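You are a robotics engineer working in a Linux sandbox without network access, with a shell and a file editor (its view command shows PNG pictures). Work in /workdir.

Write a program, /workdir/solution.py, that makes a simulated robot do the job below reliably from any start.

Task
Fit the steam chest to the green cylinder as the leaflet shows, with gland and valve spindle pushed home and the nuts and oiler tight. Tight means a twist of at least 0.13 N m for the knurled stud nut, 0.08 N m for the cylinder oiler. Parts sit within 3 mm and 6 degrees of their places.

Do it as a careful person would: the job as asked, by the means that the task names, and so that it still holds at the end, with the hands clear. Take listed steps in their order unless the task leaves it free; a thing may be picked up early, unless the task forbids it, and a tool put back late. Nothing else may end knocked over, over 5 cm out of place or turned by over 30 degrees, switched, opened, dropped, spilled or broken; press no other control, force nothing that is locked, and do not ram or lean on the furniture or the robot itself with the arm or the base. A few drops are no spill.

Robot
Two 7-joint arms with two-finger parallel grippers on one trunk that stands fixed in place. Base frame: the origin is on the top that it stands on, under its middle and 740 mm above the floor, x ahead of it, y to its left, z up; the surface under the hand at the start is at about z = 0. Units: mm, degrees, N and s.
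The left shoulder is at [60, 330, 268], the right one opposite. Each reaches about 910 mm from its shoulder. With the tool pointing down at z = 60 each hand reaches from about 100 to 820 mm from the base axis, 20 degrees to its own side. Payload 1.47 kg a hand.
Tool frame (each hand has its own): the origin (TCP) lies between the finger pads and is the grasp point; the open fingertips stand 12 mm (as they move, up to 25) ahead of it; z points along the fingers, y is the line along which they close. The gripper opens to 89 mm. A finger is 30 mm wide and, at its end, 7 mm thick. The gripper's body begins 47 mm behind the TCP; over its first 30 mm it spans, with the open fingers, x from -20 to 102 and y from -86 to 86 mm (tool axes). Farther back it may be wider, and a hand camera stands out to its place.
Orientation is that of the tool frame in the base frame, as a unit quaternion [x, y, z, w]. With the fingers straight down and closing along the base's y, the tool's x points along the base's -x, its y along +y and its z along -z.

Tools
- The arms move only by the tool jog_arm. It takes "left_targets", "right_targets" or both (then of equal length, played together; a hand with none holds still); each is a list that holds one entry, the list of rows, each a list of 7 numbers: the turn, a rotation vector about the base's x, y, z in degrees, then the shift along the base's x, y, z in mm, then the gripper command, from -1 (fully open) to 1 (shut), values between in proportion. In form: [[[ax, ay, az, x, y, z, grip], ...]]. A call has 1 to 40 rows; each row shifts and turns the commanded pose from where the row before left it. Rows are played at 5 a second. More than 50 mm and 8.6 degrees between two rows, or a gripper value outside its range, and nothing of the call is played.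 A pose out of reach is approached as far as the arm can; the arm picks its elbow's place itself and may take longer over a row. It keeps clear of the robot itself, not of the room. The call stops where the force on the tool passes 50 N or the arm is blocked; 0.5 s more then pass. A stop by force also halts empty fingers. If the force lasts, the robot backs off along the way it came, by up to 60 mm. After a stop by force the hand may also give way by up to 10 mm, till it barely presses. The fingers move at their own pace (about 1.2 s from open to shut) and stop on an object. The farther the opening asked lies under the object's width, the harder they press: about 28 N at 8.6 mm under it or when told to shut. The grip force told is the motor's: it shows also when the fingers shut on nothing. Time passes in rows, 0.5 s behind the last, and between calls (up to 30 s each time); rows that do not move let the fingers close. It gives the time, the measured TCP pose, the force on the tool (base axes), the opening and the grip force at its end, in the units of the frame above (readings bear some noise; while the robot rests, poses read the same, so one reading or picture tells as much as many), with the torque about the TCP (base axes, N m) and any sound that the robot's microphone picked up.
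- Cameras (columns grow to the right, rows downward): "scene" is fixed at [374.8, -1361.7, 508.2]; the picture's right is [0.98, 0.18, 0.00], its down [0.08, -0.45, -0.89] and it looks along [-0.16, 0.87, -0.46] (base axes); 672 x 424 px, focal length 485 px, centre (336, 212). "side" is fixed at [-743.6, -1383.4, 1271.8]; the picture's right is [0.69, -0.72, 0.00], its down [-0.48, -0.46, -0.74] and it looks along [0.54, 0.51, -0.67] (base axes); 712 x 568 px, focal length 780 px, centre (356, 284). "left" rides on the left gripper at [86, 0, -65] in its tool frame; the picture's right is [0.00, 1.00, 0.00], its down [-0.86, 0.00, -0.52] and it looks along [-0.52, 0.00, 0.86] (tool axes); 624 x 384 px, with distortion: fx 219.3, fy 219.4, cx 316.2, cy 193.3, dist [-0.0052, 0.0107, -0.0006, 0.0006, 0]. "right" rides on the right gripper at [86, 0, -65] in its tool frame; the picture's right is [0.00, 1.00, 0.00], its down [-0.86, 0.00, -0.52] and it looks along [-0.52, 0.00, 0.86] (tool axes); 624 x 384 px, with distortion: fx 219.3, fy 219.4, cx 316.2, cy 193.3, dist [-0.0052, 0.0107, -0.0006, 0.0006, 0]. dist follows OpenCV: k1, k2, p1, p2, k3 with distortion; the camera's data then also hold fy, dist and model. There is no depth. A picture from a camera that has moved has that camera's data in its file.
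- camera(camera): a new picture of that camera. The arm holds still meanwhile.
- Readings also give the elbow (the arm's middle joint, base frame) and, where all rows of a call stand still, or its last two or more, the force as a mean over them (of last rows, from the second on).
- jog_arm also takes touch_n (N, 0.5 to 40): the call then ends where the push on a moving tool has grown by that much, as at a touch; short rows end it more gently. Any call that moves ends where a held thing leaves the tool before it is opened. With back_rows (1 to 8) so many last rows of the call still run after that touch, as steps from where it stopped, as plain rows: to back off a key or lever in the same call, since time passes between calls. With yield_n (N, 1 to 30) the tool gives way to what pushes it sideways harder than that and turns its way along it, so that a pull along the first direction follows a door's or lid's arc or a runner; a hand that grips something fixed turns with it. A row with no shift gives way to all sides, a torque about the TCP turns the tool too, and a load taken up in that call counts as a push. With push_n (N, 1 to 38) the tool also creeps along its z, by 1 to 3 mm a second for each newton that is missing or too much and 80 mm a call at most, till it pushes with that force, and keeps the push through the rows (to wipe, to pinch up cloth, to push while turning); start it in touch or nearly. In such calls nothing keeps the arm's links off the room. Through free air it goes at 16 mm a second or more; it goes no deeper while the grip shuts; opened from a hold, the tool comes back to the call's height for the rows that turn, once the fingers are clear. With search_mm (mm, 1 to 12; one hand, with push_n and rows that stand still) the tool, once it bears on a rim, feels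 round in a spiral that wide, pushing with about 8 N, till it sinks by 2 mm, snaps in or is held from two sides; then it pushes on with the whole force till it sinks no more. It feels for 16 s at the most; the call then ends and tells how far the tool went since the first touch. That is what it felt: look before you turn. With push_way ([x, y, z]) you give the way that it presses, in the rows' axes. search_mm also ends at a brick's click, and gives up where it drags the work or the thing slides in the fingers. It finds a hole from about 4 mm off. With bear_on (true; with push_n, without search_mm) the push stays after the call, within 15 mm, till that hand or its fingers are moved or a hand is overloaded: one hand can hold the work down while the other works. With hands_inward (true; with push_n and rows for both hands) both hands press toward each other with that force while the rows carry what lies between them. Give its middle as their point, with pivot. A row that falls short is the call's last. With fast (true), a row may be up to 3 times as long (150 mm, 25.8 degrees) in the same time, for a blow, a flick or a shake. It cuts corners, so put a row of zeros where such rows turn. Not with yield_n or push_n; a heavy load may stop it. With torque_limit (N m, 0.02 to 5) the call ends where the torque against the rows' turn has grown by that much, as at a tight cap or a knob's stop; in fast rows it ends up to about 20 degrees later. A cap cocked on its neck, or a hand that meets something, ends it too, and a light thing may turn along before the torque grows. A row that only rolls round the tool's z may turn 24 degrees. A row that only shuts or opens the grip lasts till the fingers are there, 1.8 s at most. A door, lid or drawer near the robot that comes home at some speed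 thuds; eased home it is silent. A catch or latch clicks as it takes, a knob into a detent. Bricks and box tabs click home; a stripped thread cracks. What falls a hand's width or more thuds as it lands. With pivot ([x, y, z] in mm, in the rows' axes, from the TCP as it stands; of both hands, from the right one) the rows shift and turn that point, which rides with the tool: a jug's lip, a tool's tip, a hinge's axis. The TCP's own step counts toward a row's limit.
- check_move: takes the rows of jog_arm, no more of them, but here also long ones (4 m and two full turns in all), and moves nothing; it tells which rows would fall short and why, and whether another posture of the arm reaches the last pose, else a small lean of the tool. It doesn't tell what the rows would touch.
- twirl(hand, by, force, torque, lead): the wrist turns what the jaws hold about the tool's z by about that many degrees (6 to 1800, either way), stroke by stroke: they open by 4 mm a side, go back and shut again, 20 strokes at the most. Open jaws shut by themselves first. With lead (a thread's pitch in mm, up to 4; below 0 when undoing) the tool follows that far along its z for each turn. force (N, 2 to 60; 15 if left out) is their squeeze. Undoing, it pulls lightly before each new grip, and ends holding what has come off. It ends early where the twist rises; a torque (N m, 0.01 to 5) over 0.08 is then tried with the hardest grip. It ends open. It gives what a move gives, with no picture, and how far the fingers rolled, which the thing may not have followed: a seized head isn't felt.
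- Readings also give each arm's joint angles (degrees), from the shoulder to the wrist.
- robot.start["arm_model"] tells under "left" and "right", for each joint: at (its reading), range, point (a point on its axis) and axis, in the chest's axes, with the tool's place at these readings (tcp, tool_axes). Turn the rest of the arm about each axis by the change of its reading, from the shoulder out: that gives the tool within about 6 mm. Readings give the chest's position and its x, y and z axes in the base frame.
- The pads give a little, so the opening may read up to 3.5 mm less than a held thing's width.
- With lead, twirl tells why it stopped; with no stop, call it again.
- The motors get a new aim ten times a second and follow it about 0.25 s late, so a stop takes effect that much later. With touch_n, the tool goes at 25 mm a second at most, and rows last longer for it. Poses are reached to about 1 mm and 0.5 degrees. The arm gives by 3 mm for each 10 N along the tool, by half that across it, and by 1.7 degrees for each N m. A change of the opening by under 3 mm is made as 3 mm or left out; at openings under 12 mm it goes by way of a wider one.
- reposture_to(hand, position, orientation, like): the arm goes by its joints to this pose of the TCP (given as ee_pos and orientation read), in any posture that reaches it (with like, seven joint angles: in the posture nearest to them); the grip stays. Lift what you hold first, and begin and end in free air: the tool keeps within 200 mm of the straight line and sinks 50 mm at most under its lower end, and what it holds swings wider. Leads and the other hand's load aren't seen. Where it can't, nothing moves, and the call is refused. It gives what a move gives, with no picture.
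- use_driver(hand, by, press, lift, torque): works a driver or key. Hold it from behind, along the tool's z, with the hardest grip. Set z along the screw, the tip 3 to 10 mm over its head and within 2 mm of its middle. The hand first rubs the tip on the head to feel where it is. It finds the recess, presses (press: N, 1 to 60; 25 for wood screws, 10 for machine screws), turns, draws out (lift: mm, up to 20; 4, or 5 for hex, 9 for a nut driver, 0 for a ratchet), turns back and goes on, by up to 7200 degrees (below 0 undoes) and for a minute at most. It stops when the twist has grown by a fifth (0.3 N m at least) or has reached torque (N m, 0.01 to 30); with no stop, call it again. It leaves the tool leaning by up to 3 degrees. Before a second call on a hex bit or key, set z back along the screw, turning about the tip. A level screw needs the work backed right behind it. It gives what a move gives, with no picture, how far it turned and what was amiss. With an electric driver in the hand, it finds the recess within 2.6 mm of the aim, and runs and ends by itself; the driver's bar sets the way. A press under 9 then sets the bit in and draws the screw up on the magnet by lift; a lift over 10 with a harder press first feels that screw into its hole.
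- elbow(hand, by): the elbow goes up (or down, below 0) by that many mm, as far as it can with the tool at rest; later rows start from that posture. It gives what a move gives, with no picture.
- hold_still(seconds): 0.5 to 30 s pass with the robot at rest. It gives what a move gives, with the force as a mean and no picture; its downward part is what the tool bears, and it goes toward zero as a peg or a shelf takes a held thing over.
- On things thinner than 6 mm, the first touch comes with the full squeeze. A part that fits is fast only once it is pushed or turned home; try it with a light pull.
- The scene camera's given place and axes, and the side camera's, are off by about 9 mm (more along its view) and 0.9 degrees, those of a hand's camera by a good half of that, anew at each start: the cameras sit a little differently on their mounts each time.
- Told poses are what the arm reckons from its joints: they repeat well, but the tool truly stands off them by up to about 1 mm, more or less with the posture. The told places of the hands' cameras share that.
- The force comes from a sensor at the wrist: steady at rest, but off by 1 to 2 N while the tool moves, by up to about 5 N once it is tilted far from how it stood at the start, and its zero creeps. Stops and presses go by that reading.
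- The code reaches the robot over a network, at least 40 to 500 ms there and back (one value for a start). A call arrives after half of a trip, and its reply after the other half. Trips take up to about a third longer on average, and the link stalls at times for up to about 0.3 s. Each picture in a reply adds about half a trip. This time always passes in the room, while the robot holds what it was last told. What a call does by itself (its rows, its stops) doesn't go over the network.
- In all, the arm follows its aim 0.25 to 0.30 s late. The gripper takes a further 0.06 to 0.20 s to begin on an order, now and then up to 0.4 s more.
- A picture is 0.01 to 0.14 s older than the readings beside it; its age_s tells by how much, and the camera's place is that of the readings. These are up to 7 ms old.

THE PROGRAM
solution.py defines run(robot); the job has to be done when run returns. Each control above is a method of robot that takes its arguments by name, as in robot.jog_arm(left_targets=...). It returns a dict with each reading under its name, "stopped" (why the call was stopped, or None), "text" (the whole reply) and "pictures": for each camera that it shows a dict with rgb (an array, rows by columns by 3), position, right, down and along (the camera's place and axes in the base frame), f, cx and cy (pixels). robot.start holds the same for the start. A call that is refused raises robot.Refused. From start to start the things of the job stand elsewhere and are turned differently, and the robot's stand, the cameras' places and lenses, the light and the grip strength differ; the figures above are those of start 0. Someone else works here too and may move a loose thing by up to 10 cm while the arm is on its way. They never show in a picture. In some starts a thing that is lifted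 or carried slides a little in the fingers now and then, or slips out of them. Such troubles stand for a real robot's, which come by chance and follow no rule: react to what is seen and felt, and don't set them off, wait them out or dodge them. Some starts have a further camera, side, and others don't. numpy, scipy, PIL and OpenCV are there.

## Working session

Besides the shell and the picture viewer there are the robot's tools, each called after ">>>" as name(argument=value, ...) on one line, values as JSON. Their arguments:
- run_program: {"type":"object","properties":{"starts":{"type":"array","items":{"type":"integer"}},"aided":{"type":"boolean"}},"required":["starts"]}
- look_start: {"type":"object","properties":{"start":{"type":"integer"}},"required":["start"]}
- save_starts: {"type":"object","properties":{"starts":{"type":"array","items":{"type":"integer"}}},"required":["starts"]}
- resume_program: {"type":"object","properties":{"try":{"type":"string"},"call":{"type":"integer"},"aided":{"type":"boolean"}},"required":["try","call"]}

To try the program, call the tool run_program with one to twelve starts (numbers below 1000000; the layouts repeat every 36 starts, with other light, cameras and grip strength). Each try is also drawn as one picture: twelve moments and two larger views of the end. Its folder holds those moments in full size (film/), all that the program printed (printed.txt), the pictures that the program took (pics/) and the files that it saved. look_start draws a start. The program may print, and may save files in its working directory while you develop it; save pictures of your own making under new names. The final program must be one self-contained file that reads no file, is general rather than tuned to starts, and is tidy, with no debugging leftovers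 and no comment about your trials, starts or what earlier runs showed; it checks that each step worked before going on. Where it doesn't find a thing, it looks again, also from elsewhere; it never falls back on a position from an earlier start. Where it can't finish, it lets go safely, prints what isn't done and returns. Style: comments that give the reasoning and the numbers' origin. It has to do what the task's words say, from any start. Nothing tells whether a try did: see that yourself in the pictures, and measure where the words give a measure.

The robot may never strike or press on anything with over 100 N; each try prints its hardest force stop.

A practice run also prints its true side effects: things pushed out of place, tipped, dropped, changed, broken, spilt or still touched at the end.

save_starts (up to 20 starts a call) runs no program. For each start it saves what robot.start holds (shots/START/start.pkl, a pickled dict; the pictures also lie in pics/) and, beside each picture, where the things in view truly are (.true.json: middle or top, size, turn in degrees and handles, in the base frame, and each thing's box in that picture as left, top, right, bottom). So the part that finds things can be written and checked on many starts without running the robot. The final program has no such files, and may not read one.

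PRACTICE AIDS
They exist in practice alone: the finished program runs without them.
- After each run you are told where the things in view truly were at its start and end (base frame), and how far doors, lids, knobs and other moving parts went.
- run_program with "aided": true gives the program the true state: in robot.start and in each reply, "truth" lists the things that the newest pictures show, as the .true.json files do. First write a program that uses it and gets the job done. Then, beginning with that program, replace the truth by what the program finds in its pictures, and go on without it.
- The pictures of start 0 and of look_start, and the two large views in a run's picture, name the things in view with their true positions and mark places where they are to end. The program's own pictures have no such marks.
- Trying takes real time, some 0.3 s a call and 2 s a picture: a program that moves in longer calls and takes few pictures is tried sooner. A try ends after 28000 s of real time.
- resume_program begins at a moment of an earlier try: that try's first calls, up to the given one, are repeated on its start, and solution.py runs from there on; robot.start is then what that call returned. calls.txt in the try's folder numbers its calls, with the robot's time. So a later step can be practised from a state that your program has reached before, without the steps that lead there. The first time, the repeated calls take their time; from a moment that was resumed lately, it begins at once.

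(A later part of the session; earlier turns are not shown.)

```bash
cd /workdir; cat src/g_steps.py
```

```text
# ------------------------------------------------------------------------------------------
# The assembly
# ------------------------------------------------------------------------------------------
def any_yaw(place, step):
    return [pose(place, yaw) for yaw in range(0, 360, step)]


def any_roll(place, step):
    return [pose(place, roll=roll) for roll in range(0, 360, step)]


# A step of the leaflet, in the cylinder's frame. The part goes to one of its seats along way,
# from lead mm before it, where it is still 4 to 6 mm clear. It counts as fitted within slack of
# its seat. One that is screwed on goes the last mm on a thread, until it takes the twist.
Step = collections.namedtuple("Step", "name kind seats way lead slack thread pitch twist",
                              defaults=(0, 0, 0))
STEPS = [
    Step("the first gasket", "gasket", any_yaw(78 * Z, 180), -Z, 56, (2, 2, 1.5)),
    # The chest's window leaves the valve 1 mm on either side.
    Step("the slide valve", "valve", any_yaw(78 * Z, 180), -Z, 8, (1.9, 1.15, 1.5)),
    Step("the chest", "chest", [pose(80 * Z)], -Z, 54, (2, 2, 1.5)),
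    Step("the gland", "gland", any_roll((48, 0, 93), 60), -X, 18, (2.5, 2.5, 2.5)),
    Step("the valve spindle", "spindle", any_roll((62, 0, 93), 20), -X, 110, (3, 2.5, 2.5)),
    Step("the second gasket", "gasket", any_yaw(106 * Z, 180), -Z, 28, (2, 2, 2)),
    Step("the cover", "cover", any_yaw(108 * Z, 180), -Z, 26, (2, 2, 2)),
    *(Step(f"nut {number}", "nut", any_yaw(stud + 116 * Z, 30), -Z, 18, (2.5, 2.5, 2), 5, 0.8, 0.13)
      for number, stud in enumerate(STUDS, 1)),
    Step("the oiler", "oiler", any_yaw(126 * Z, 30), -Z, 12, (2.5, 2.5, 2), 3.5, 1.0, 0.08),
]


class Job(Bench):
    TRIES = 10      # for each step

    # ---- where a part stands, compared with its seat -------------------------------------
    def offset(self, part, step):
        """The seat nearest to a part, and the part's shift and angle from it. A part with many
        seats is round, and may stand turned any way about its axis."""
        at = inv(self.cylinder.pose) @ part.pose
        seat = min(step.seats, key=lambda seat: norm(difference(seat, at)[1]))
        shift, degrees = difference(seat, at)
        return seat, shift, norm(np.cross(degrees, step.way) if len(step.seats) > 2 else degrees)

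    def seated(self, part, step, more_slack=0):
        _, shift, angle = self.offset(part, step)
        beyond = np.clip(shift @ step.way, 0, 2)        # it can't be: that is the camera's error
        return (np.abs(shift - beyond * step.way) - more_slack < step.slack).all() and angle < 4

    def on_its_way(self, part, step):
        """Whether a part is on its studs or in its bore, so that it can't be lifted away."""
        _, shift, angle = self.offset(part, step)
        return step.kind != "valve" and angle < 10 and norm(np.cross(shift, step.way)) < 4 \
            and -4 < -shift @ step.way < step.lead - 5

    def look_at_seat(self, arm, seat, grip, then=()):
        """A picture with the seat under the camera and any load out of the line of sight. The
        hand is turned as it is for fitting, so that the arm's errors are much the same."""
        at = self.cylinder.pose @ seat
        tool = rigid((at @ grip)[:3, :3], at[:3, 3]) @ pose((-45, 0, -80))
        if arm.holding and arm.holding.kind == "gland":     # it could fall into the open chest
            out = self.cylinder.pose[:3, 0]
            tool = moved(tool, max(0, 75 - (tool - self.cylinder.pose)[:3, 3] @ out) * out)
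        self.go(arm, self.clear_of_ground(arm, tool), then)
        return arm.look()

    def measure_at_seat(self, view, part, step):
        """Find a part at its seat or on the way there; returns whether it shows. Only the valve
        has no guide, and can be far off sideways."""
        seat, others = self.offset(part, step)[0], self.things()
        x, y, z = self.cylinder.pose[:3, :3].T
        way, reach = self.cylinder.pose[:3, :3] @ step.way, min(step.lead - 5, 30) / 2
        part.pose = self.cylinder.pose @ seat
        if step.kind == "valve":
            edges = match(view, part, lattice((x, 18, 0.5), (y, 5, 0.5)), lattice((z, 6, 2)),
                          [1, 1, 0.3, 0.3, 0.3, 1.5], others)
        else:
            edges = match(view, part, lattice((way, reach, 0.5), (y, 0.5, 0.5)) - reach * way,
                          [ORIGIN], [0.7, 0.7, 0.7, 1, 1, 1], others)
        hiding = [view.arm.holding] * bool(view.arm.holding) \
            + self.fitted[2:] * (step.kind == "spindle")
        colours = likeness(view, part, view.unhidden(hiding))
        note("seated", part.kind, *self.offset(part, step)[1:], round(edges, 2), round(colours, 2))
        return edges > 0.45 and edges + colours > 0.9

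    def views_of_assembly(self, point, sides=(0, 45, -45, 90, -90)):
        return self.views_of(point, heading(self.cylinder.pose[:, 0]) + np.array(sides))

    def in_place(self, part, step, first_views=(), more_slack=0):
        """Whether a part is seen in its place, before two looks have shown it out of place or
        four not at all. How far the gland and the spindle are in shows best from the side."""
        views = self.views_of_assembly(part.centre) if step.way[2] else \
            self.views_of_assembly(self.cylinder.pose[:3] @ (65, 0, 93, 1), (90, -90, 60, -60))
        elsewhere, at = [], part.pose
        for view in itertools.islice(itertools.chain(first_views, views), 4):
            self.measure_assembly(view)
            if self.measure_at_seat(view, part, step):
                if self.seated(part, step, more_slack):
                    part.lost = False
                    return True
                elsewhere.append(part.pose)
                if len(elsewhere) == 2:
                    break
        shut_in = step.kind == "spindle" and len(self.fitted) > 5
        part.pose, part.lost = (elsewhere[-1], False) if elsewhere else (at, not shut_in)
        return False

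    # ---- bringing a part to its seat -----------------------------------------------------
    def tool_before(self, arm, step, seat, distance):
        """Where the tool is when its load is that far from its seat."""
        return self.cylinder.pose @ pose(-distance * step.way) @ seat @ inv(arm.in_hand)

    def distance_left(self, arm, step, seat):
        return float((seat - inv(self.cylinder.pose) @ arm.tool @ arm.in_hand)[:3, 3] @ step.way)

    def go_to_start(self, arm, step, seat):
        start = self.tool_before(arm, step, seat, step.lead)
        arm.move(moved(start, max(arm.aim[2, 3] - start[2, 3], 0) * Z), step=20)
        arm.way_out = start
        if not arm.move(start, step=5, touch_n=5):
            arm.true_up(start)

    def take_aim(self, arm, step, seat):
        """Carry the load to the start of its way, measuring it and the assembly as it nears."""
        for _ in range(2):      # once more if the cylinder proves to have been moved
            before = self.cylinder.centre
            view = self.look_at_seat(arm, seat, inv(arm.in_hand), [
                self.tool_before(arm, step, seat, distance) for distance in (step.lead, 0)])
            self.measure_load(view)
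            self.measure_assembly(view)
            if norm(self.cylinder.centre - before) < 8:
                break
        self.go_to_start(arm, step, seat)
        # A level way starts far from that view, and nothing guides the valve.
        if step.way[2] == 0 or step.kind == "valve":
            view = arm.look()
            self.measure_load(view)
            self.measure_assembly(view, search=False)
            self.go_to_start(arm, step, seat)

    def slide_in(self, arm, step, seat, stop):
        """Advance the load at 6 mm a second until it bears, or is stop mm from its seat. The
        play on the studs is 0.7 mm and the arm is no truer than that, so a part often catches;
        from there on it is steered by feel alone. Returns whether it got there."""
        way, zero = self.cylinder.pose[:3, :3] @ step.way, arm.wrench
        left, catches = self.distance_left(arm, step, seat), 0
        for _ in range(12):
            before = left
            arm.shift((left - (stop or -2)) * way, step=1.2, touch_n=3, touching=True)
            arm.relax(zero, way)
            left = self.distance_left(arm, step, seat)
            note("slide", step.kind, round(left, 1), (arm.wrench - zero).ravel())
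            catches = catches + 1 if left > before - 1 else 1
            # The distance is good to 2 mm or so; in doubt, a part is there if it goes no farther.
            # The spindle may also have slid along the pads, which the camera can hardly tell.
            arrived = left < stop + (1.8 if catches == 1 else 8 if step.kind == "spindle" else 3.5)
            if arrived or catches > 4:
                break
            # Before it has entered, a part may be farther off than its play.
            arm.wiggle(way, 1.4 + 0.4 * (catches - 1) * (left > step.lead - 8))
            arm.relax(zero, way)
        if arrived and step.kind == "valve":
            arm.true_up(self.tool_before(arm, step, seat, 0))
        if arrived and step.way[2] == 0:
            # Push it home, with half of the force that would shift the cylinder. Then ease
            # off, or it would spring back when let go.
            arm.press([arm.aim] * 6, 6, way)
            arm.shift(0.3 * min((arm.force - zero[0]) @ way, 0) * way, touching=True)
            note("eased", round(self.distance_left(arm, step, seat), 1), (arm.wrench - zero).ravel())
        return arrived

    def insert(self, plan, step, seat):
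        """Bring the held part to its seat, or to the start of its thread."""
        arm = plan.arm
        for _ in range(3):
            if arm.way_out is None:
                self.take_aim(arm, step, seat)
            if self.slide_in(arm, step, seat, step.thread or plan.lift):
                return
            if step.kind == "spindle" and self.distance_left(arm, step, seat) < 28:
                return          # it would drag the gland out with it; push_home does the rest
            self.withdraw(arm)
        raise Setback(f"the {step.kind} catches on its way in")

    def screw_down(self, plan, step, seat):
        """Turn the part between the fingers until it is tight."""
        arm, planned = plan.arm, inv(plan.grip)
        shift, degrees = difference(arm.in_hand, planned)
        arm.holding = arm.way_out = None
        if norm(shift) > 2 or norm(degrees[:2]) > 2:
            # It has slid in the fingers, which have to turn about its axis.
            part_at, arm.in_hand = arm.tool @ arm.in_hand, planned
            arm.grip(plan.opening)
            arm.move(part_at @ plan.grip, step=2, angle=2, touch_n=6, touching=True)
        axis, took_twist = arm.tool[:3, 3], 0

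        def twirl(degrees, over):
            # The strokes drift off the axis, and follow the pitch even if the part does not. The
            # fingers must not come to rub on the cover, which would pass for the twist.
            z = arm.tool[2, 3] + max(0, 0.5 - self.distance_left(arm, step, seat))
            upright = tool_pose((*axis[:2], z), attitude(arm.tool)[0])
            if norm(np.r_[difference(arm.tool, upright)]) > 1.2:
                arm.move(upright, touching=True)
            return arm.twirl(degrees, step.twist + over, step.pitch)

        for _ in range(9):
            if twirl(1200, 0.005) < np.inf:
                # The wrist's reading scatters by 0.02 N m, so one stroke goes well over the
                # twist, or as far as the pads grip. After that the part has to stand fast.
                twirl(45, 0.06)
                took_twist += 1
                if twirl(45, 0.015) < 8 or took_twist == 4:
                    return
        raise Setback(f"the {step.kind} does not get tight")

    def bring(self, part, step):
        """Take a part, fit it and let go. Returns a view of it."""
        near = self.on_its_way(part, step) or self.seated(part, step, more_slack=5)
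        plan, seat = self.fetch(part, [self.offset(part, step)[0]] if near else step.seats,
                                step.twist > 0)
        arm = plan.arm
        if not self.on_its_way(part, step):
            self.lift(arm)
            self.insert(plan, step, seat)
        elif self.distance_left(arm, step, seat) > (step.thread or plan.lift) + 1:
            arm.way_out = self.tool_before(arm, step, seat, step.lead)
            self.insert(plan, step, seat)
        if step.twist:
            self.screw_down(plan, step, seat)
        self.let_go(arm)
        part.pose, arm.opening = self.cylinder.pose @ seat, FULL_OPENING
        return self.look_at_seat(arm, seat, plan.grip)

    def push_home(self, part, step):
        """Push the gland or the spindle in with the edge of the shut fingers, whose tips reach
        5 mm below its axis. Returns a view of it."""
        seat, out = step.seats[0], max(self.offset(part, step)[1][0], 0)
        end = part.shape.corners[:, 0].max()
        grips = [tool_pose((end + 15, 0, tip_reach(0) - 5), yaw) for yaw in (180, 0)]
        for arm, grip in sorted(itertools.product(self.arms, grips), key=lambda option: (
                option[0].strain(self.cylinder.pose @ seat @ option[1]) + 40 * option[0].parked)):
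            self.use(arm)
            arm.opening, arm.in_hand = 0, inv(grip)
            start, home = (self.tool_before(arm, step, seat, d) for d in (out + 8, 0))
            if arm.travel(moved(start, 30 * Z), self.ground(), [start, home]):
                if not arm.move(start, step=4, touch_n=5):
                    self.slide_in(arm, step, seat, 0)
                arm.shift(4 * self.cylinder.pose[:3, 0], step=2, touching=True)
                arm.shift(30 * Z, step=10, touching=True)
                arm.opening = FULL_OPENING
                return self.look_at_seat(arm, seat, grip)
        raise Setback(f"neither arm can get at the {step.kind}")

    # ---- the job as a whole --------------------------------------------------------------
    def unfit(self, part):
        self.fitted.remove(part)
        self.parts.append(part)
        part.step = None

    def take_off(self, part):
        """Take the last part off the assembly again, and set it down."""
        step = part.step
        self.unfit(part)
        arm = self.fetch(part, [self.offset(part, step)[0]], False)[0].arm
        arm.way_out = moved(arm.aim, -step.lead * self.cylinder.pose[:3, :3] @ step.way)
        self.clear_hands()

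    def review(self):
        """Nothing holds the valve, or the gland without the spindle, so they may be knocked out
        of place. Then what has been fitted since is taken off again."""
        for part in self.fitted:
            last = part is self.fitted[-1]
            if (part.kind == "valve" or part.kind == "gland" and last) \
                    and not self.in_place(part, part.step, more_slack=0 if last else 0.8):
                while self.fitted[-1] is not part:
                    self.take_off(self.fitted[-1])
                self.unfit(part)
                raise Setback(f"the {part.kind} has been knocked out of place")

    def dig_out(self):
        """The gland is small enough to fall into the open chest, where the fingers can't follow.
        Then the chest comes off again, and the valve too if need be."""
        while 0 < len(self.fitted) < 4 and any(part.kind == "gland" for part in self.parts):
            gland = self.choose("gland")
            x, y, z = apply(inv(self.cylinder.pose), gland.centre)
            if abs(x) > 40 or abs(y) > PLATE[1] or z < 70 or self.rearrange(gland):
                return
            if len(self.fitted) == 1:
                raise Setback("the gland lies between the studs, out of the fingers' reach")
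            self.take_off(self.fitted[-1])
            gland.lost = True

    def fit(self, step, again):
        part, views = self.choose(step.kind), []
        # The chest may push the valve as it comes down, and later on the spindle holds it.
        if not perched(part) and (len(self.fitted) == 3 or again and 2 <= len(self.fitted) <= 4):
            self.review()
        elif again:
            for view in itertools.islice(self.views_of_assembly(self.cylinder.centre + 30 * Z), 1):
                self.measure_assembly(view)
        if step.way[2] == 0 and self.on_its_way(part, step):
            views = [self.push_home(part, step)]
        elif step.twist or not self.seated(part, step):
            views = [self.bring(part, step)]
        if not self.in_place(part, step, views):
            raise Setback(f"the {step.kind} is not in its place")
        self.parts.remove(part)
        self.fitted.append(part)
        part.step = step
        if step is STEPS[-1]:
            # The gland and the spindle are only pushed in, and can work out while the nuts are
            # tightened. So the spindle, whose head bears on the gland, is pushed home once more.
            spindle = self.fitted[4]
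            self.unfit(spindle)
            self.in_place(spindle, STEPS[4])

    def undone(self):
        return [step for step in STEPS if not any(part.step is step for part in self.fitted)]

    def work(self, errors):
        """Go through the steps. After a setback the hands are cleared, and the step is taken up
        again from what is seen then."""
        setbacks, trouble = collections.Counter(), False
        while self.undone() and max(setbacks.values(), default=0) < self.TRIES:
            step = self.undone()[0]
            note("=====", len(self.fitted) + 1, step.name)
            try:
                if trouble:
                    self.clear_hands()
                    self.dig_out()
                if not self.ready:
                    self.set_up()
                self.fit(self.undone()[0], trouble)
                trouble = False
            except errors as error:
                print(f"Setback with {step.name}: {error}.")
                note("SETBACK", error)
                setbacks[step.name] += 1
                trouble = True


def run(robot):
    job, errors = Job(robot), (Setback, robot.Refused)
    job.work(errors)
    for tidy_up in (job.clear_hands, *(functools.partial(job.park, arm) for arm in job.arms)):
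        try:
            tidy_up()
        except errors as error:
            print(f"While clearing the hands: {error}.")
    undone = ", ".join(step.name for step in job.undone())
    print(f"Not fitted: {undone}." if undone else "The steam chest is fitted.")
```

```bash
cd /workdir; cat src/e_plan.py
```

```text
# ------------------------------------------------------------------------------------------
# Choosing a grip
# ------------------------------------------------------------------------------------------
def patch(xs=(0,), ys=(0,), zs=(0,)):
    return np.array(list(itertools.product(xs, ys, zs)), float)


# A hold is a closing direction and a width, and the points where the pads may bear (all in the
# part's frame). The pad has to reach some way beyond such a point for it to count, and may stand
# up to slide mm off their middle. It has to bear along the least length. The less handy holds
# have a cost.
Hold = collections.namedtuple("Hold", "across width points reach slide cost least",
                              defaults=(24, 0, 5))

# A gasket that lies flat leaves no room below its edges, and level fingertips ride over them.
# Leaning fingers catch it with their lowest corners, which are set down beside its middle.
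PINCH = Hold(Y, 58, patch(), 0, cost=60)
HOLDS = {
    "gasket": [Hold(Y, 58, patch(xs=range(-42, 43, 2)), 2.5), PINCH,
               *(Hold(Y, 14, patch(xs=range(-28, 29, 2), ys=[y]), 2.5, 8, 25) for y in (-22, 22))],
    "valve": [Hold(Y, 28, patch(xs=range(-14, 15, 2), zs=range(7, 22, 2)), 1),
              Hold(X, 30, patch(ys=range(-13, 14, 2), zs=range(7, 22, 2)), 1, cost=15)],
    "chest": [Hold(Y, 58, patch(range(-42, 43, 3), zs=range(9, 26, 3)), 1),
              *(Hold(Y, 14, patch(range(-27, 28, 3), [y], range(9, 26, 3)), 1, 8, 25)
                for y in (-22, 22)),
              *(Hold(Z, 26, patch(range(-30, 31, 3), y + np.arange(-6, 7, 3), [13]), 1, cost=25)
                for y in (-22, 22))],
    "gland": [*(Hold(across, 23, patch(xs=range(1, 14)), 4) for across in Shape.spokes(X, 6)[:3]),
              *(Hold(across, 11.6, patch(xs=range(-10, 0)), 2, cost=40)
                for across in Shape.spokes(X, 12)[:6]),
              Hold(X, 25.4, patch([0.7], range(-3, 4), range(-3, 4)), 2, cost=25)],
    "spindle": [hold for across in Shape.spokes(X, 18)[:9] for hold in (
        Hold(across, 15, patch(xs=range(1, 24)), 4),
        Hold(across, 6, patch(xs=range(-66, -18, 2)), 3, cost=60))],
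    "cover": [Hold(Y, 58, patch(xs=range(-42, 43, 2), zs=(3, 4.5, 6)), 1)],
    # Friction still holds a nut if the pads end just short of its middle, as beside a column.
    "nut": [Hold(across, 17.6, patch(zs=range(3, 12)), reach, cost=cost, least=3.5)
            for across in Shape.spokes(Z, 36)[:18] for reach, cost in ((1, 0), (-1.5, 70))],
    "oiler": [*(Hold(across, 25.6, patch(zs=range(17, 31)), 3) for across in Shape.spokes(Z, 24)[:12]),
              Hold(Z, 38, patch(range(-3, 4), range(-3, 4), [19]), 2, cost=25)],
}
LEANS = (0, 10, -10, 20, -20, 25, 30, -30, 36, -43, -55)

# The grip is the tool's pose in the part's frame. The part has to be let go lift above its
# goal if the fingers would otherwise touch down first.
Plan = collections.namedtuple("Plan", "arm hold grip opening goal lift")


def above(tool, distance=55):
    """A pose to come down from, sliding along the pads. From 55 mm, the camera sees the part
    ahead of the fingers. Close to the robot itself, the hand comes the way that it points."""
    across, place = tool[:3, 1], tool[:3, 3]
    close = norm(place[:2]) < 120 or column_gap(place) < 140
    return moved(tool, distance * (-tool[:3, 2] if close else unit(Z - across[2] * across)))


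@functools.lru_cache(maxsize=None)
def finger_points(*openings):
    """The leading edges of the fingers, at each of some openings."""
    rim = [(x, y, 0) for x in (-15, -7.5, 0, 7.5, 15) for y in (0, 7)]
    rim += [(x, 14, -8) for x in (-12, 0, 12)]
    rim += [(x, y, z) for x in (-15, 15) for y in (0, 7) for z in (-6, -12, -20, -30)]
    return np.array([(x, side * (opening / 2 + y), tip_reach(opening) + z)
                     for opening in openings for side in (-1, 1) for x, y, z in rim])


def pad_places(hold, frame, centred):
    """Ways to shift the tool from a frame so that the pads bear well, and what each costs."""
    if hold is PINCH:
        return np.array([(15 * np.sign(frame[2, 0]), 0, -tip_reach(hold.width))]), np.zeros(1)
    points, slide = apply(inv(frame), hold.points)[:, ::2], 0 if centred else hold.slide
    slides, depths = (a.ravel() for a in np.meshgrid(np.arange(-slide, slide + 1, 2.0),
                                                    np.arange(-8, 18, 1.0)))
    bears = (np.abs(points[:, 0] - slides[:, None]) <= 15 - hold.reach / 2) \
        & (points[:, 1] <= depths[:, None] - hold.reach + 0.01)
    share = bears / np.maximum(bears.sum(1, keepdims=True), 1)
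    middle = share @ points
    # What keeps a part from swinging between the pads is the length along which they bear.
    length = np.sqrt(12 * np.maximum((share @ points ** 2 - middle ** 2).sum(1), 1e-6))
    # The farther they reach past it, the more surely they have it.
    spare = depths - points[:, 1].min()
    cost = (150 / length + 12 * (1 - bears.sum(1) / max(bears.sum(1).max(), 1)) + 0.1 * depths
            + 0.3 * np.abs(middle[:, 0] - slides) + 0.5 * np.abs(middle[:, 0])
            + np.maximum(0, 14 - spare))
    good = length > hold.least
    return np.c_[slides, 0 * slides, depths - tip_reach(hold.width)][good], cost[good]


def ways_to_take(thing, hold, frame, ground, screwed):
    """Where the pads can go so that the hand is clear of what is around a part: rows of a cost,
    an opening and a shift from the frame."""
    shifts, grip_cost = pad_places(hold, frame, screwed)
    start, rows = thing.pose @ frame, [np.zeros((0, 5))]
    for gap, extra in [(4, 0)] if hold is PINCH else [(7, 0), (4, 10)]:
        widths = hold.width + gap * np.arange(3)
        fingers = apply(start, finger_points(*widths) + shifts[:, None])
        cost = grip_cost + extra + nearness(fingers)
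        clear = (ground.room(fingers, 0.5 * gap) >= (-0.8 if hold is PINCH else 1.5)) & (cost < np.inf)
        # The rest of the hand only needs a rough check: one for every 6 mm along the pads.
        for band in np.unique(shifts[clear, 0] // 6):
            these = clear & (shifts[:, 0] // 6 == band)
            body = body_cost(start @ pose(shifts[these][cost[these].argmin()]), widths[2], ground)
            if body < np.inf:
                rows.append(np.c_[cost + body, np.full(len(cost), widths[2]), shifts][these])
    return np.vstack(rows)


def body_cost(tool, opening, ground):
    """Infinite unless the hand behind the fingertips is clear, also as it comes down."""
    skin = hand_shape(round(opening)).skin
    if ground.room(apply(tool, skin[skin[:, 2] < -25]), 5) < 5:
        return np.inf
    return max(nearness(apply(at, skin[skin[:, 2] > -200])) for at in (tool, above(tool)))


def complete_plan(arm, thing, hold, frame, goal, ways, ground):
    """Of the ways to take a part, the best one that is also clear at the goal, with its cost."""
    order = np.argsort(ways[:, 0])
    ways = ways[np.r_[order[:120], order[120::7]]]
    points = finger_points(hold.width, hold.width + 8) + ways[:, None, 2:]
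    lift = np.maximum((-0.8 if hold is PINCH else 1.5)
                      - ground.room(apply(goal @ frame, points), 2.5), 0)
    if thing.kind == "gasket":
        # It is gripped past its underside, so it has to fall the last bit along the studs.
        limit, cost = 12, 25 * ((lift > 0) & (goal[2, 3] + lift > SHOULDER - 1.5))
    else:
        limit, cost = 4 * (goal[2, 3] < 50), 20 * lift
    cost = np.where(lift > limit + 0.01, np.inf, ways[:, 0] + cost)
    best = cost.argmin()
    grip, opening = frame @ pose(ways[best, 2:]), ways[best, 1]
    if cost[best] == np.inf or body_cost(goal @ grip, opening, ground) == np.inf:
        return np.inf, None
    return cost[best], Plan(arm, hold, grip, opening, goal, lift[best])


def plans(arms, thing, goals, ground, screwed=False):
    """Ways to take a part and bring it to one of the goals, each a pose with a cost, without
    letting go in between; the best first. One to be screwed on is gripped along its axis."""
    queue = []
    for hold, side, lean in itertools.product(HOLDS[thing.kind], (-1, 1), LEANS):
        across = side * thing.pose[:3, :3] @ hold.across
        roll = 90 - angle_between(across, Z)
        start = pose(apply(thing.pose, hold.points.mean(0)), heading(across) - 90, roll=roll) \
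            @ tool_pose(ORIGIN, 0, lean)
        frame = inv(thing.pose) @ start
        if abs(roll) > 45 or screwed and frame[2, 2] > -0.999 \
                or hold is PINCH and not 14 < angle_between(frame[:3, 2], -Z) < 33:
            continue
        # Checking for room takes time, so it is put off until a plan's turn has come.
        ways = functools.cache(functools.partial(ways_to_take, thing, hold, frame, ground, screwed))
        # Leaning back from the spindle's head, the camera can see its tip.
        blind = thing.kind == "spindle" and (frame[0, 2] > -0.3 or frame[0, 0] < 0)
        for arm in arms:
            effort = 12 if arm.parked else min(10, 0.2 * norm(difference(arm.aim, start)[1]))
            effort += arm.strain(start) + 0.3 * abs(lean) + 0.5 * abs(roll) + 35 * blind + hold.cost
            effort += 150 * sum(other is arm and norm(difference(at, start)[1]) < 8
                                for other, at in thing.failed_grips)
            for goal, extra in goals if effort < np.inf else ():
                end = goal @ frame
                if abs(end[2, 1]) < 0.1 and end[2, 2] < -0.5:
                    cost = effort + extra + arm.strain(end) + 0.3 * angle_between(end[:3, 2], -Z)
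                    queue.append((cost, len(queue), None, (arm, thing, hold, frame, goal), ways))
    heapq.heapify(queue)
    while queue and queue[0][0] < np.inf:
        cost, number, plan, draft, ways = heapq.heappop(queue)
        if plan:
            yield plan
        elif len(ways()):
            extra, plan = complete_plan(*draft, ways(), ground)
            heapq.heappush(queue, (cost + extra, number, plan, None, None))
```

```bash
cd /workdir; awk '/===== 3 the chest/{f=1} f' runs/060_start1112/log.txt | cut -c1-230 | sed -n '1,140p'
```

```text
===== 3 the chest cpu 52 real 346
143 check left 8 every row is in reach
144 272s jog_a l 23  [ 139.8   14.3  103.7 -122.    -0.4    0.2] e [-1.2 -0.4  0.7] F [0.4, 0.1, 0.2] T [-0.03, 0.04, -0.02] w 88.8 J7 133.7 el 564  
145 camera left
146 278s jog_a l 1  [ 140.    14.2  103.9 -122.    -0.3    0.2] e [-0.4 -0.3  0.5] F [0.5, 0.2, 0.3] T [-0.05, 0.05, -0.02] w 72.0 J7 133.5 el 564  
147 check left 11 every row is in reach
148 284s jog_a l 26  [121.3 -49.9  83.1  93.2  20.1  -0.3] e [-0.7 -1.1  0.8] F [0.7, -0.2, 0.1] T [0.0, 0.08, 0.02] w 72.0 J7 -5.8 el 544  
149 camera left
150 check left 2 every row is in reach
151 289s jog_a l 1  [121.9 -50.5  81.6  93.2  20.1  -0.1] e [-0.2 -1.2 -0.7] F [0.6, 0.3, 0.3] T [-0.07, 0.05, 0.01] w 72.0 J7 -6.0 el 543  
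   # grasp chest (array([0., 1., 0.]), 58)  [122.09 -49.3   27.31  93.13  20.     0.  ] 0.0
152 292s jog_a l 14 {'touch_n': 6} [121.2 -50.1  27.6  93.2  20.1  -0.1] e [-0.9 -0.8  0.3] F [0.5, -0.4, 0.0] T [0.04, 0.04, 0.01] w 72.0 J7 -6.7 el 528  
153 294s jog_a l 1  [121.7 -50.1  27.6  93.2  20.   -0.2] e [-0.2 -0.6  0.2] F [2.4, -0.2, 0.8] T [0.09, 0.2, -0.06] w 58.1 J7 -6.8 el 528  
154 295s jog_a l 2  [121.6 -49.9  31.6  93.2  19.8  -0.2] e [-0.3 -0.4 -1.8] F [0.9, 0.0, -6.5] T [-0.2, 0.1, 0.03] w 58.1 J7 -6.6 el 530  
155 297s jog_a l 4  [121.6 -49.8  59.7  93.2  20.    0. ] e [-0.3 -0.3  0.3] F [0.7, 0.3, -6.0] T [-0.22, 0.09, 0.02] w 58.1 J7 -6.2 el 538  
156 check left 10 every row is in reach
157 304s jog_a l 29  [294.9  -2.3 170.7 -90.1  19.7   0. ] e [ 0.5 -1.5  0. ] F [0.6, 0.3, -6.2] T [0.14, 0.06, -0.05] w 58.1 J7 129.0 el 563  
158 camera left
   # assembly [294.31  14.65   0.11 -89.96  -0.07  -0.03] 0.83 338
159 306s jog_a l 3  [293.7  50.8 170.5 -89.4  35.7  -0.2] e [-0.4 -1.1 -0.2] F [0.4, -0.1, -6.1] T [0.24, 0.04, -0.07] w 58.1 J7 109.2 el 536  
160 307s jog_a l 2 {'touch_n': 5} [294.2  51.2 162.5 -89.2  35.7  -0.2] e [ 0.1 -0.7 -0.4] F [1.4, 0.1, -5.8] T [0.22, 0.09, -0.09] w 58.1 J7 107.6 el 537  
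161 308s jog_a l 1  [294.1  51.2 163.1 -89.5  35.8  -0.1] e [ 0.1 -1.1  0.3] F [2.3, -2.5, -6.0] T [0.17, 0.1, -0.11] w 58.1 J7 107.6 el 537  
162 309s jog_a l 1  [294.1  51.2 163.2 -89.4  35.8  -0.1] e [ 0.1 -1.7  0.4] F [2.1, -2.5, -6.1] T [0.12, 0.06, -0.1] w 58.1 J7 107.5 el 537  
163 310s jog_a l 1  [294.4  51.4 163.  -89.6  36.   -0.1] e [ 0.4 -2.1  0.2] F [1.7, -5.5, -6.2] T [0.06, 0.07, -0.16] w 58.1 J7 107.1 el 537  
164 312s jog_a l 40 {'touch_n': 3} [294.5  51.3 161.7 -89.9  36.2   0.2] e [ 0.5 -2.1 46.8] F [1.5, -2.7, -5.8] T [0.16, 0.01, -0.04] w 58.1 J7 106.3 el 537 stopped in row 5 (left hand): the force on the tool changed by as much as
165 313s jog_a l 1  [294.3  51.3 161.7 -89.4  36.3  -0.2] e [-0.2 -0.6  0. ] F [2.3, -8.9, -7.5] T [-0.04, 0.0, -0.13] w 58.1 J7 106.4 el 537  
   # slide chest 53.2 [ 0.6  -3.4  -1.3  -0.1  -0.07  0.03]
166 318s jog_a l 24 {'push_n': 3, 'push_way': [-0.0, -0.0, -1.0]} [294.4  51.9 151.1 -89.3  36.6  -0.1] e [ -0.1   0.  -10.6] F [1.1, -4.9, -4.0] T [-0.09, -0.01, -0.14] w 58.1 J7 103.5 el 539  
167 320s jog_a l 40 {'touch_n': 3} [294.5  51.8 149.9 -89.6  36.5  -0.1] e [ 0.1  0.  46.8] F [2.6, -3.1, -7.2] T [0.12, 0.07, -0.23] w 58.1 J7 103.1 el 539 stopped in row 4 (left hand): the force on the tool changed by as much as
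168 321s jog_a l 1  [294.4  52.  150.2 -89.3  36.4  -0.2] e [-0.3 -0.3  0.3] F [4.0, -8.2, -7.9] T [0.01, -0.04, -0.26] w 58.1 J7 103.4 el 539  
   # slide chest 41.8 [ 2.3  -2.7  -1.7  -0.05 -0.11 -0.1 ]
169 327s jog_a l 24 {'push_n': 3, 'push_way': [-0.0, -0.0, -1.0]} [294.8  52.8 147.9 -89.6  36.6   0. ] e [ 0.1  0.5 -2. ] F [1.1, -5.4, -2.4] T [-0.22, -0.01, -0.08] w 58.1 J7 102.1 el 539  
170 328s jog_a l 37 {'touch_n': 3} [294.6  52.9 147.8 -89.6  36.6   0. ] e [-0.1  0.7 43.7] F [1.7, -4.0, -5.8] T [0.05, 0.04, -0.07] w 58.1 J7 102.0 el 539 stopped in row 3 (left hand): the force on the tool changed by as much as
171 329s jog_a l 1  [294.6  52.7 148.2 -89.5  36.3   0. ] e [ 0.  -0.5  0.4] F [0.8, -7.5, -5.2] T [-0.1, 0.02, -0.23] w 58.1 J7 102.5 el 540  
   # slide chest 39.7 [-0.9  -2.    1.   -0.16 -0.05 -0.07]
172 334s jog_a l 24 {'push_n': 3, 'push_way': [-0.0, -0.0, -1.0]} [294.5  53.5 146.5 -89.4  36.7  -0. ] e [-0.1  0.3 -1.3] F [0.2, -5.5, -1.5] T [-0.34, 0.2, -0.23] w 58.1 J7 101.2 el 540  
173 336s jog_a l 1  [294.5  53.5 146.4 -89.3  36.7   0. ] e [ 0.2  0.3 -0.1] F [0.9, -5.5, -1.8] T [-0.25, 0.01, -0.16] w 58.1 J7 101.3 el 540  
174 337s jog_a l 35 {'touch_n': 3} [294.5  53.9 144.3 -89.3  36.4  -0.1] e [ 0.2  0.8 39.5] F [1.8, -3.9, -5.1] T [0.05, 0.0, -0.08] w 58.1 J7 101.0 el 541 stopped in row 5 (left hand): the force on the tool changed by as much as 
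175 338s jog_a l 1  [294.3  53.9 144.4 -89.3  36.3   0. ] e [-0.2 -0.3  0.1] F [3.3, -6.3, -5.5] T [-0.03, 0.02, -0.31] w 58.1 J7 101.2 el 541  
   # slide chest 35.9 [ 1.6  -0.8   0.7  -0.09 -0.05 -0.15]
176 344s jog_a l 24 {'push_n': 3, 'push_way': [-0.0, -0.0, -1.0]} [294.3  54.4 142.4 -89.1  36.7  -0. ] e [-0.2  0.2 -1.9] F [1.7, -6.1, -2.3] T [-0.28, -0.06, -0.13] w 58.1 J7 100.0 el 540  
177 345s jog_a l 32 {'touch_n': 3} [294.1  54.5 142.2 -89.2  36.5  -0.2] e [-0.4  0.3 37.7] F [2.2, -4.5, -5.0] T [0.01, 0.0, -0.1] w 58.1 J7 100.0 el 541 stopped in row 3 (left hand): the force on the tool changed by as much as w
178 346s jog_a l 1  [294.1  54.3 142.7 -89.   36.1  -0.2] e [-0.1 -0.4  0.5] F [4.2, -7.5, -5.5] T [-0.07, 0.11, -0.25] w 58.1 J7 100.8 el 541  
   # slide chest 34.0 [ 2.5  -2.    0.7  -0.13  0.04 -0.09]
179 352s jog_a l 24 {'push_n': 3, 'push_way': [-0.0, -0.0, -1.0]} [293.9  55.1 141.6 -89.   36.5  -0.3] e [-0.3  0.4 -0.6] F [-0.2, -4.8, -0.8] T [0.1, 0.16, -0.1] w 58.1 J7 99.7 el 541  
180 353s jog_a l 1  [293.8  55.1 141.6 -88.8  36.5  -0.3] e [-0.   0.3 -0. ] F [1.2, -3.3, -1.8] T [-0.29, -0.04, -0.16] w 58.1 J7 99.7 el 541  
181 354s jog_a l 31 {'touch_n': 3} [293.7  55.2 141.6 -89.   36.6  -0.2] e [-0.1  0.4 36. ] F [2.2, -4.3, -3.4] T [-0.11, 0.06, -0.09] w 58.1 J7 99.5 el 541 stopped in row 1 (left hand): the force on the tool changed by as much as
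182 355s jog_a l 1  [293.6  55.  141.9 -88.8  36.3  -0.2] e [-0.2 -0.4  0.3] F [3.5, -5.3, -4.1] T [-0.11, 0.04, -0.3] w 58.1 J7 100.2 el 541  
   # slide chest 33.4 [ 1.8   0.2   2.1  -0.17 -0.03 -0.14]
183 360s jog_a l 24 {'push_n': 3, 'push_way': [-0.0, -0.0, -1.0]} [293.6  55.3 141.7 -88.7  36.5  -0.2] e [-0.2 -0.1  0.1] F [2.2, -7.0, -2.8] T [0.01, 0.04, -0.07] w 58.1 J7 99.7 el 541  
184 361s jog_a l 1  [293.6  55.3 141.7 -88.9  36.5  -0.1] e [-0.3  0.2 -0. ] F [2.2, -5.2, -2.8] T [-0.06, 0.16, -0.17] w 58.1 J7 99.5 el 541  
185 362s jog_a l 30 {'touch_n': 3} [293.6  55.4 141.7 -88.8  36.7  -0.1] e [-0.3  0.3 35.4] F [3.3, -5.0, -3.8] T [0.07, 0.15, -0.26] w 58.1 J7 99.3 el 541 stopped in row 2 (left hand): the force on the tool changed by as much as 
186 363s jog_a l 1  [293.6  55.3 142.  -88.9  36.4  -0.1] e [-0.3 -0.2  0.3] F [1.1, -5.9, -3.5] T [-0.17, 0.0, -0.21] w 58.1 J7 99.7 el 542  
   # slide chest 33.5 [-0.6  -0.4   2.7  -0.23 -0.07 -0.05]
187 369s jog_a l 24 {'push_n': 3, 'push_way': [-0.0, -0.0, -1.0]} [293.9  55.4 141.7 -88.7  36.4  -0.1] e [-0.  -0.1  0. ] F [-1.4, -3.7, -1.5] T [-0.28, -0.05, 0.06] w 58.1 J7 99.3 el 542  
188 370s jog_a l 1  [294.   55.4 141.7 -88.8  36.4  -0.1] e [ 0.7 -0.5  0. ] F [1.8, -6.1, -2.5] T [-0.01, 0.1, -0.27] w 58.1 J7 99.3 el 542  
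189 371s jog_a l 30 {'touch_n': 3} [293.8  55.5 141.8 -88.9  36.5   0.1] e [ 0.5 -0.3 35.6] F [1.4, -4.0, -3.7] T [0.02, -0.02, -0.12] w 58.1 J7 99.0 el 542 stopped in row 2 (left hand): the force on the tool changed by as much as
190 372s jog_a l 1  [293.6  55.4 142.3 -88.6  36.3  -0. ] e [-0.1 -0.4  0.5] F [2.7, -8.1, -5.2] T [-0.14, 0.01, -0.18] w 58.1 J7 99.7 el 542  
   # slide chest 33.8 [ 1.   -2.6   1.   -0.2  -0.06 -0.02]
191 378s jog_a l 24 {'push_n': 3, 'push_way': [-0.0, -0.0, -1.0]} [293.5  55.9 142.  -88.5  36.4  -0.2] e [-0.2  0.1  0.2] F [0.6, -6.9, -2.5] T [-0.3, 0.01, -0.35] w 58.1 J7 99.4 el 542  
192 379s jog_a l 1  [293.5  56.3 141.8 -88.5  36.5  -0.1] e [-0.   0.8 -0.2] F [1.8, -4.0, -1.7] T [0.05, 0.18, -0.27] w 58.1 J7 99.0 el 542  
193 380s jog_a l 30 {'touch_n': 3} [293.4  56.4 142.  -88.7  36.7   0. ] e [-0.1  0.9 35.8] F [2.5, -5.0, -4.0] T [-0.11, 0.01, -0.05] w 58.1 J7 98.7 el 541 stopped in row 2 (left hand): the force on the tool changed by as much as
194 381s jog_a l 1  [293.3  56.  142.2 -88.7  36.4   0. ] e [-0.3 -0.5  0.2] F [2.3, -5.0, -3.4] T [-0.12, -0.04, -0.09] w 58.1 J7 99.2 el 542  
   # slide chest 33.7 [ 0.6   0.5   2.8  -0.18 -0.11  0.07]
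195 384s jog_a l 8 {'touch_n': 10} [293.6  53.  161.8 -88.5  34.7  -0.6] e [-0.5  1.1 -1.1] F [0.2, 2.7, -5.3] T [0.29, 0.08, -0.06] w 58.1 J7 105.9 el 542  
196 check left 4 every row is in reach
197 385s jog_a l 3  [294.8  26.9 171.4 -88.5  34.6  -0.7] e [0.1 2.  0.1] F [0.1, 6.2, -3.8] T [0.31, 0.07, -0.03] w 58.1 J7 107.9 el 549  
198 camera left
   # assembly [294.73  10.31  -0.19 -88.32  -0.01  -0.04] 0.38 325
   # assembly [294.36  -5.37   0.19 -89.04  -0.05  -0.05] 0.77 316
199 check left 4 every row is in reach
200 390s jog_a l 3  [293.9   9.7 171.6 -89.6  39.5   1.1] e [ 1.2 -0.3  0.9] F [1.4, 5.7, -2.2] T [0.23, 0.1, -0.14] w 58.1 J7 99.2 el 548  
201 camera left
   # assembly [293.17  -5.08   1.24 -91.3   -0.07   0.01] 0.46 352
202 392s jog_a l 3  [292.   45.2 172.1 -92.1  39.1   1.4] e [-0.6 -4.7  1. ] F [1.0, -9.0, -5.5] T [-0.22, 0.03, -0.11] w 58.1 J7 99.0 el 536  
   # SETBACK the arm fell short of its aim
===== 3 the chest cpu 62 real 518
203 check left 13 left hand would fall short: row 12, 13 (row 12: the arm would meet the other arm; short by 59.0 mm and 5.0 degrees; no clear posture reaches the last pose from here; it d
204 check left 6 every row is in reach
205 396s jog_a l 12  [ 245.2 -250.6  100.   -92.8   40.3    4.1] e [ 5.5 -0.5 44. ] F [-1.9, 4.7, -0.9] T [0.19, -0.49, 0.06] w 60.0 J7 76.4 el 507 stopped in row 12 (left hand): the force on the tool passed its limit at 59 N (the
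   # SETBACK the hand met something
===== 3 the chest cpu 62 real 526
206 check left 11 left hand would fall short: row 10, 11 (row 10: the arm would meet the other arm; short by 14.0 mm and 8.0 degrees; no clear posture reaches the last pose from here; it d
207 check left 1 every row is in reach
208 398s jog_a l 2  [ 245.  -251.4   97.8  -92.    41.6    3.2] e [ 6.8 -1.6 41. ] F [2.6, -0.6, -7.0] T [-0.11, 0.39, 0.0] w 60.0 J7 72.9 el 506 stopped in row 2 (left hand): the force on the tool passed its limit at 52 N (the re
   # SETBACK the hand met something
===== 3 the chest cpu 62 real 531
209 check left 12 left hand would fall short: row 11, 12 (row 11: the arm would meet the other arm; short by 24.0 mm and 5.0 degrees; no clear posture reaches the last pose from here; it d
210 check left 1 every row is in reach
211 400s jog_a l 2  [ 244.6 -254.5   79.4  -93.    42.8    4.4] e [ 6.4 -4.9 23.1] F [5.0, 2.8, 24.7] T [0.25, 0.46, -0.53] w 61.2 J7 64.1 el 497  
212 401s jog_a l 2  [ 239.7 -249.    78.3  -90.8   41.3    2.8] e [ -5.3   2.4 -19.5] F [3.3, -4.6, -5.7] T [-0.14, 0.39, 0.23] w 60.7 J7 68.7 el 500  
213 check left 4 every row is in reach
214 404s jog_a l 7  [ 234.2 -212.5   98.5  -90.    37.8    1. ] e [ -4.  -62.9  42.2] F [1.3, 5.5, -19.5] T [-0.07, 0.38, -0.13] w 60.0 J7 79.7 el 524 stopped in row 3 (left hand): the force on the tool passed its limit at 68 N (t
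   # SETBACK the hand met something
===== 3 the chest cpu 63 real 545
215 check left 12 left hand would fall short: row 11, 12 (row 11: the arm would meet the other arm; short by 29.0 mm and 6.0 degrees; no clear posture reaches the last pose from here; it d
216 check left 1 every row is in reach
217 406s jog_a l 2  [ 241.2 -256.5   86.6  -90.4   39.7    1.5] e [ 3.3 -6.1 30.1] F [-1.8, 11.8, 30.0] T [0.6, 0.84, -0.45] w 60.0 J7 78.8 el 500  
218 407s jog_a l 2  [ 231.4 -219.3   86.2  -90.4   39.     1.3] e [ -2.8  -6.8 -12.3] F [-0.2, -5.2, 6.5] T [-1.17, -0.17, 0.3] w 60.0 J7 73.4 el 517  
219 check left 4 every row is in reach
220 409s jog_a l 6  [ 238.7 -137.9  101.8  -90.3   35.1    1.6] e [ 0.8 12.5 45.3] F [-2.0, 5.3, -5.3] T [0.12, 0.65, -0.57] w 59.5 J7 77.7 el 549 stopped in row 6 (left hand): the force on the tool passed its limit at 85 N (the r
   # SETBACK the hand met something
221 check left 10 left hand would fall short: row 9, 10 (row 9: the arm would meet the other arm; short by 10.0 mm and 8.0 degrees; no clear posture reaches the last pose from here; it doe
222 check left 4 every row is in reach
223 412s jog_a l 7  [ 248.  -253.6  100.6  -90.3   36.8    2.5] e [10.2 -2.5 39. ] F [-3.6, 8.0, -2.4] T [0.25, -0.55, 0.12] w 60.0 J7 91.6 el 508 stopped in row 7 (left hand): the force on the tool passed its limit at 62 N (the r
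224 check left 14 every row is in reach
225 420s jog_a l 33  [ 161.6  687.9  300.2 -119.5    0.2   -0.9] e [ 1.6 -2.1  0.2] F [1.2, 0.3, 0.6] T [-0.08, 0.14, -0.03] w 88.8 J7 30.5 el 440  
```

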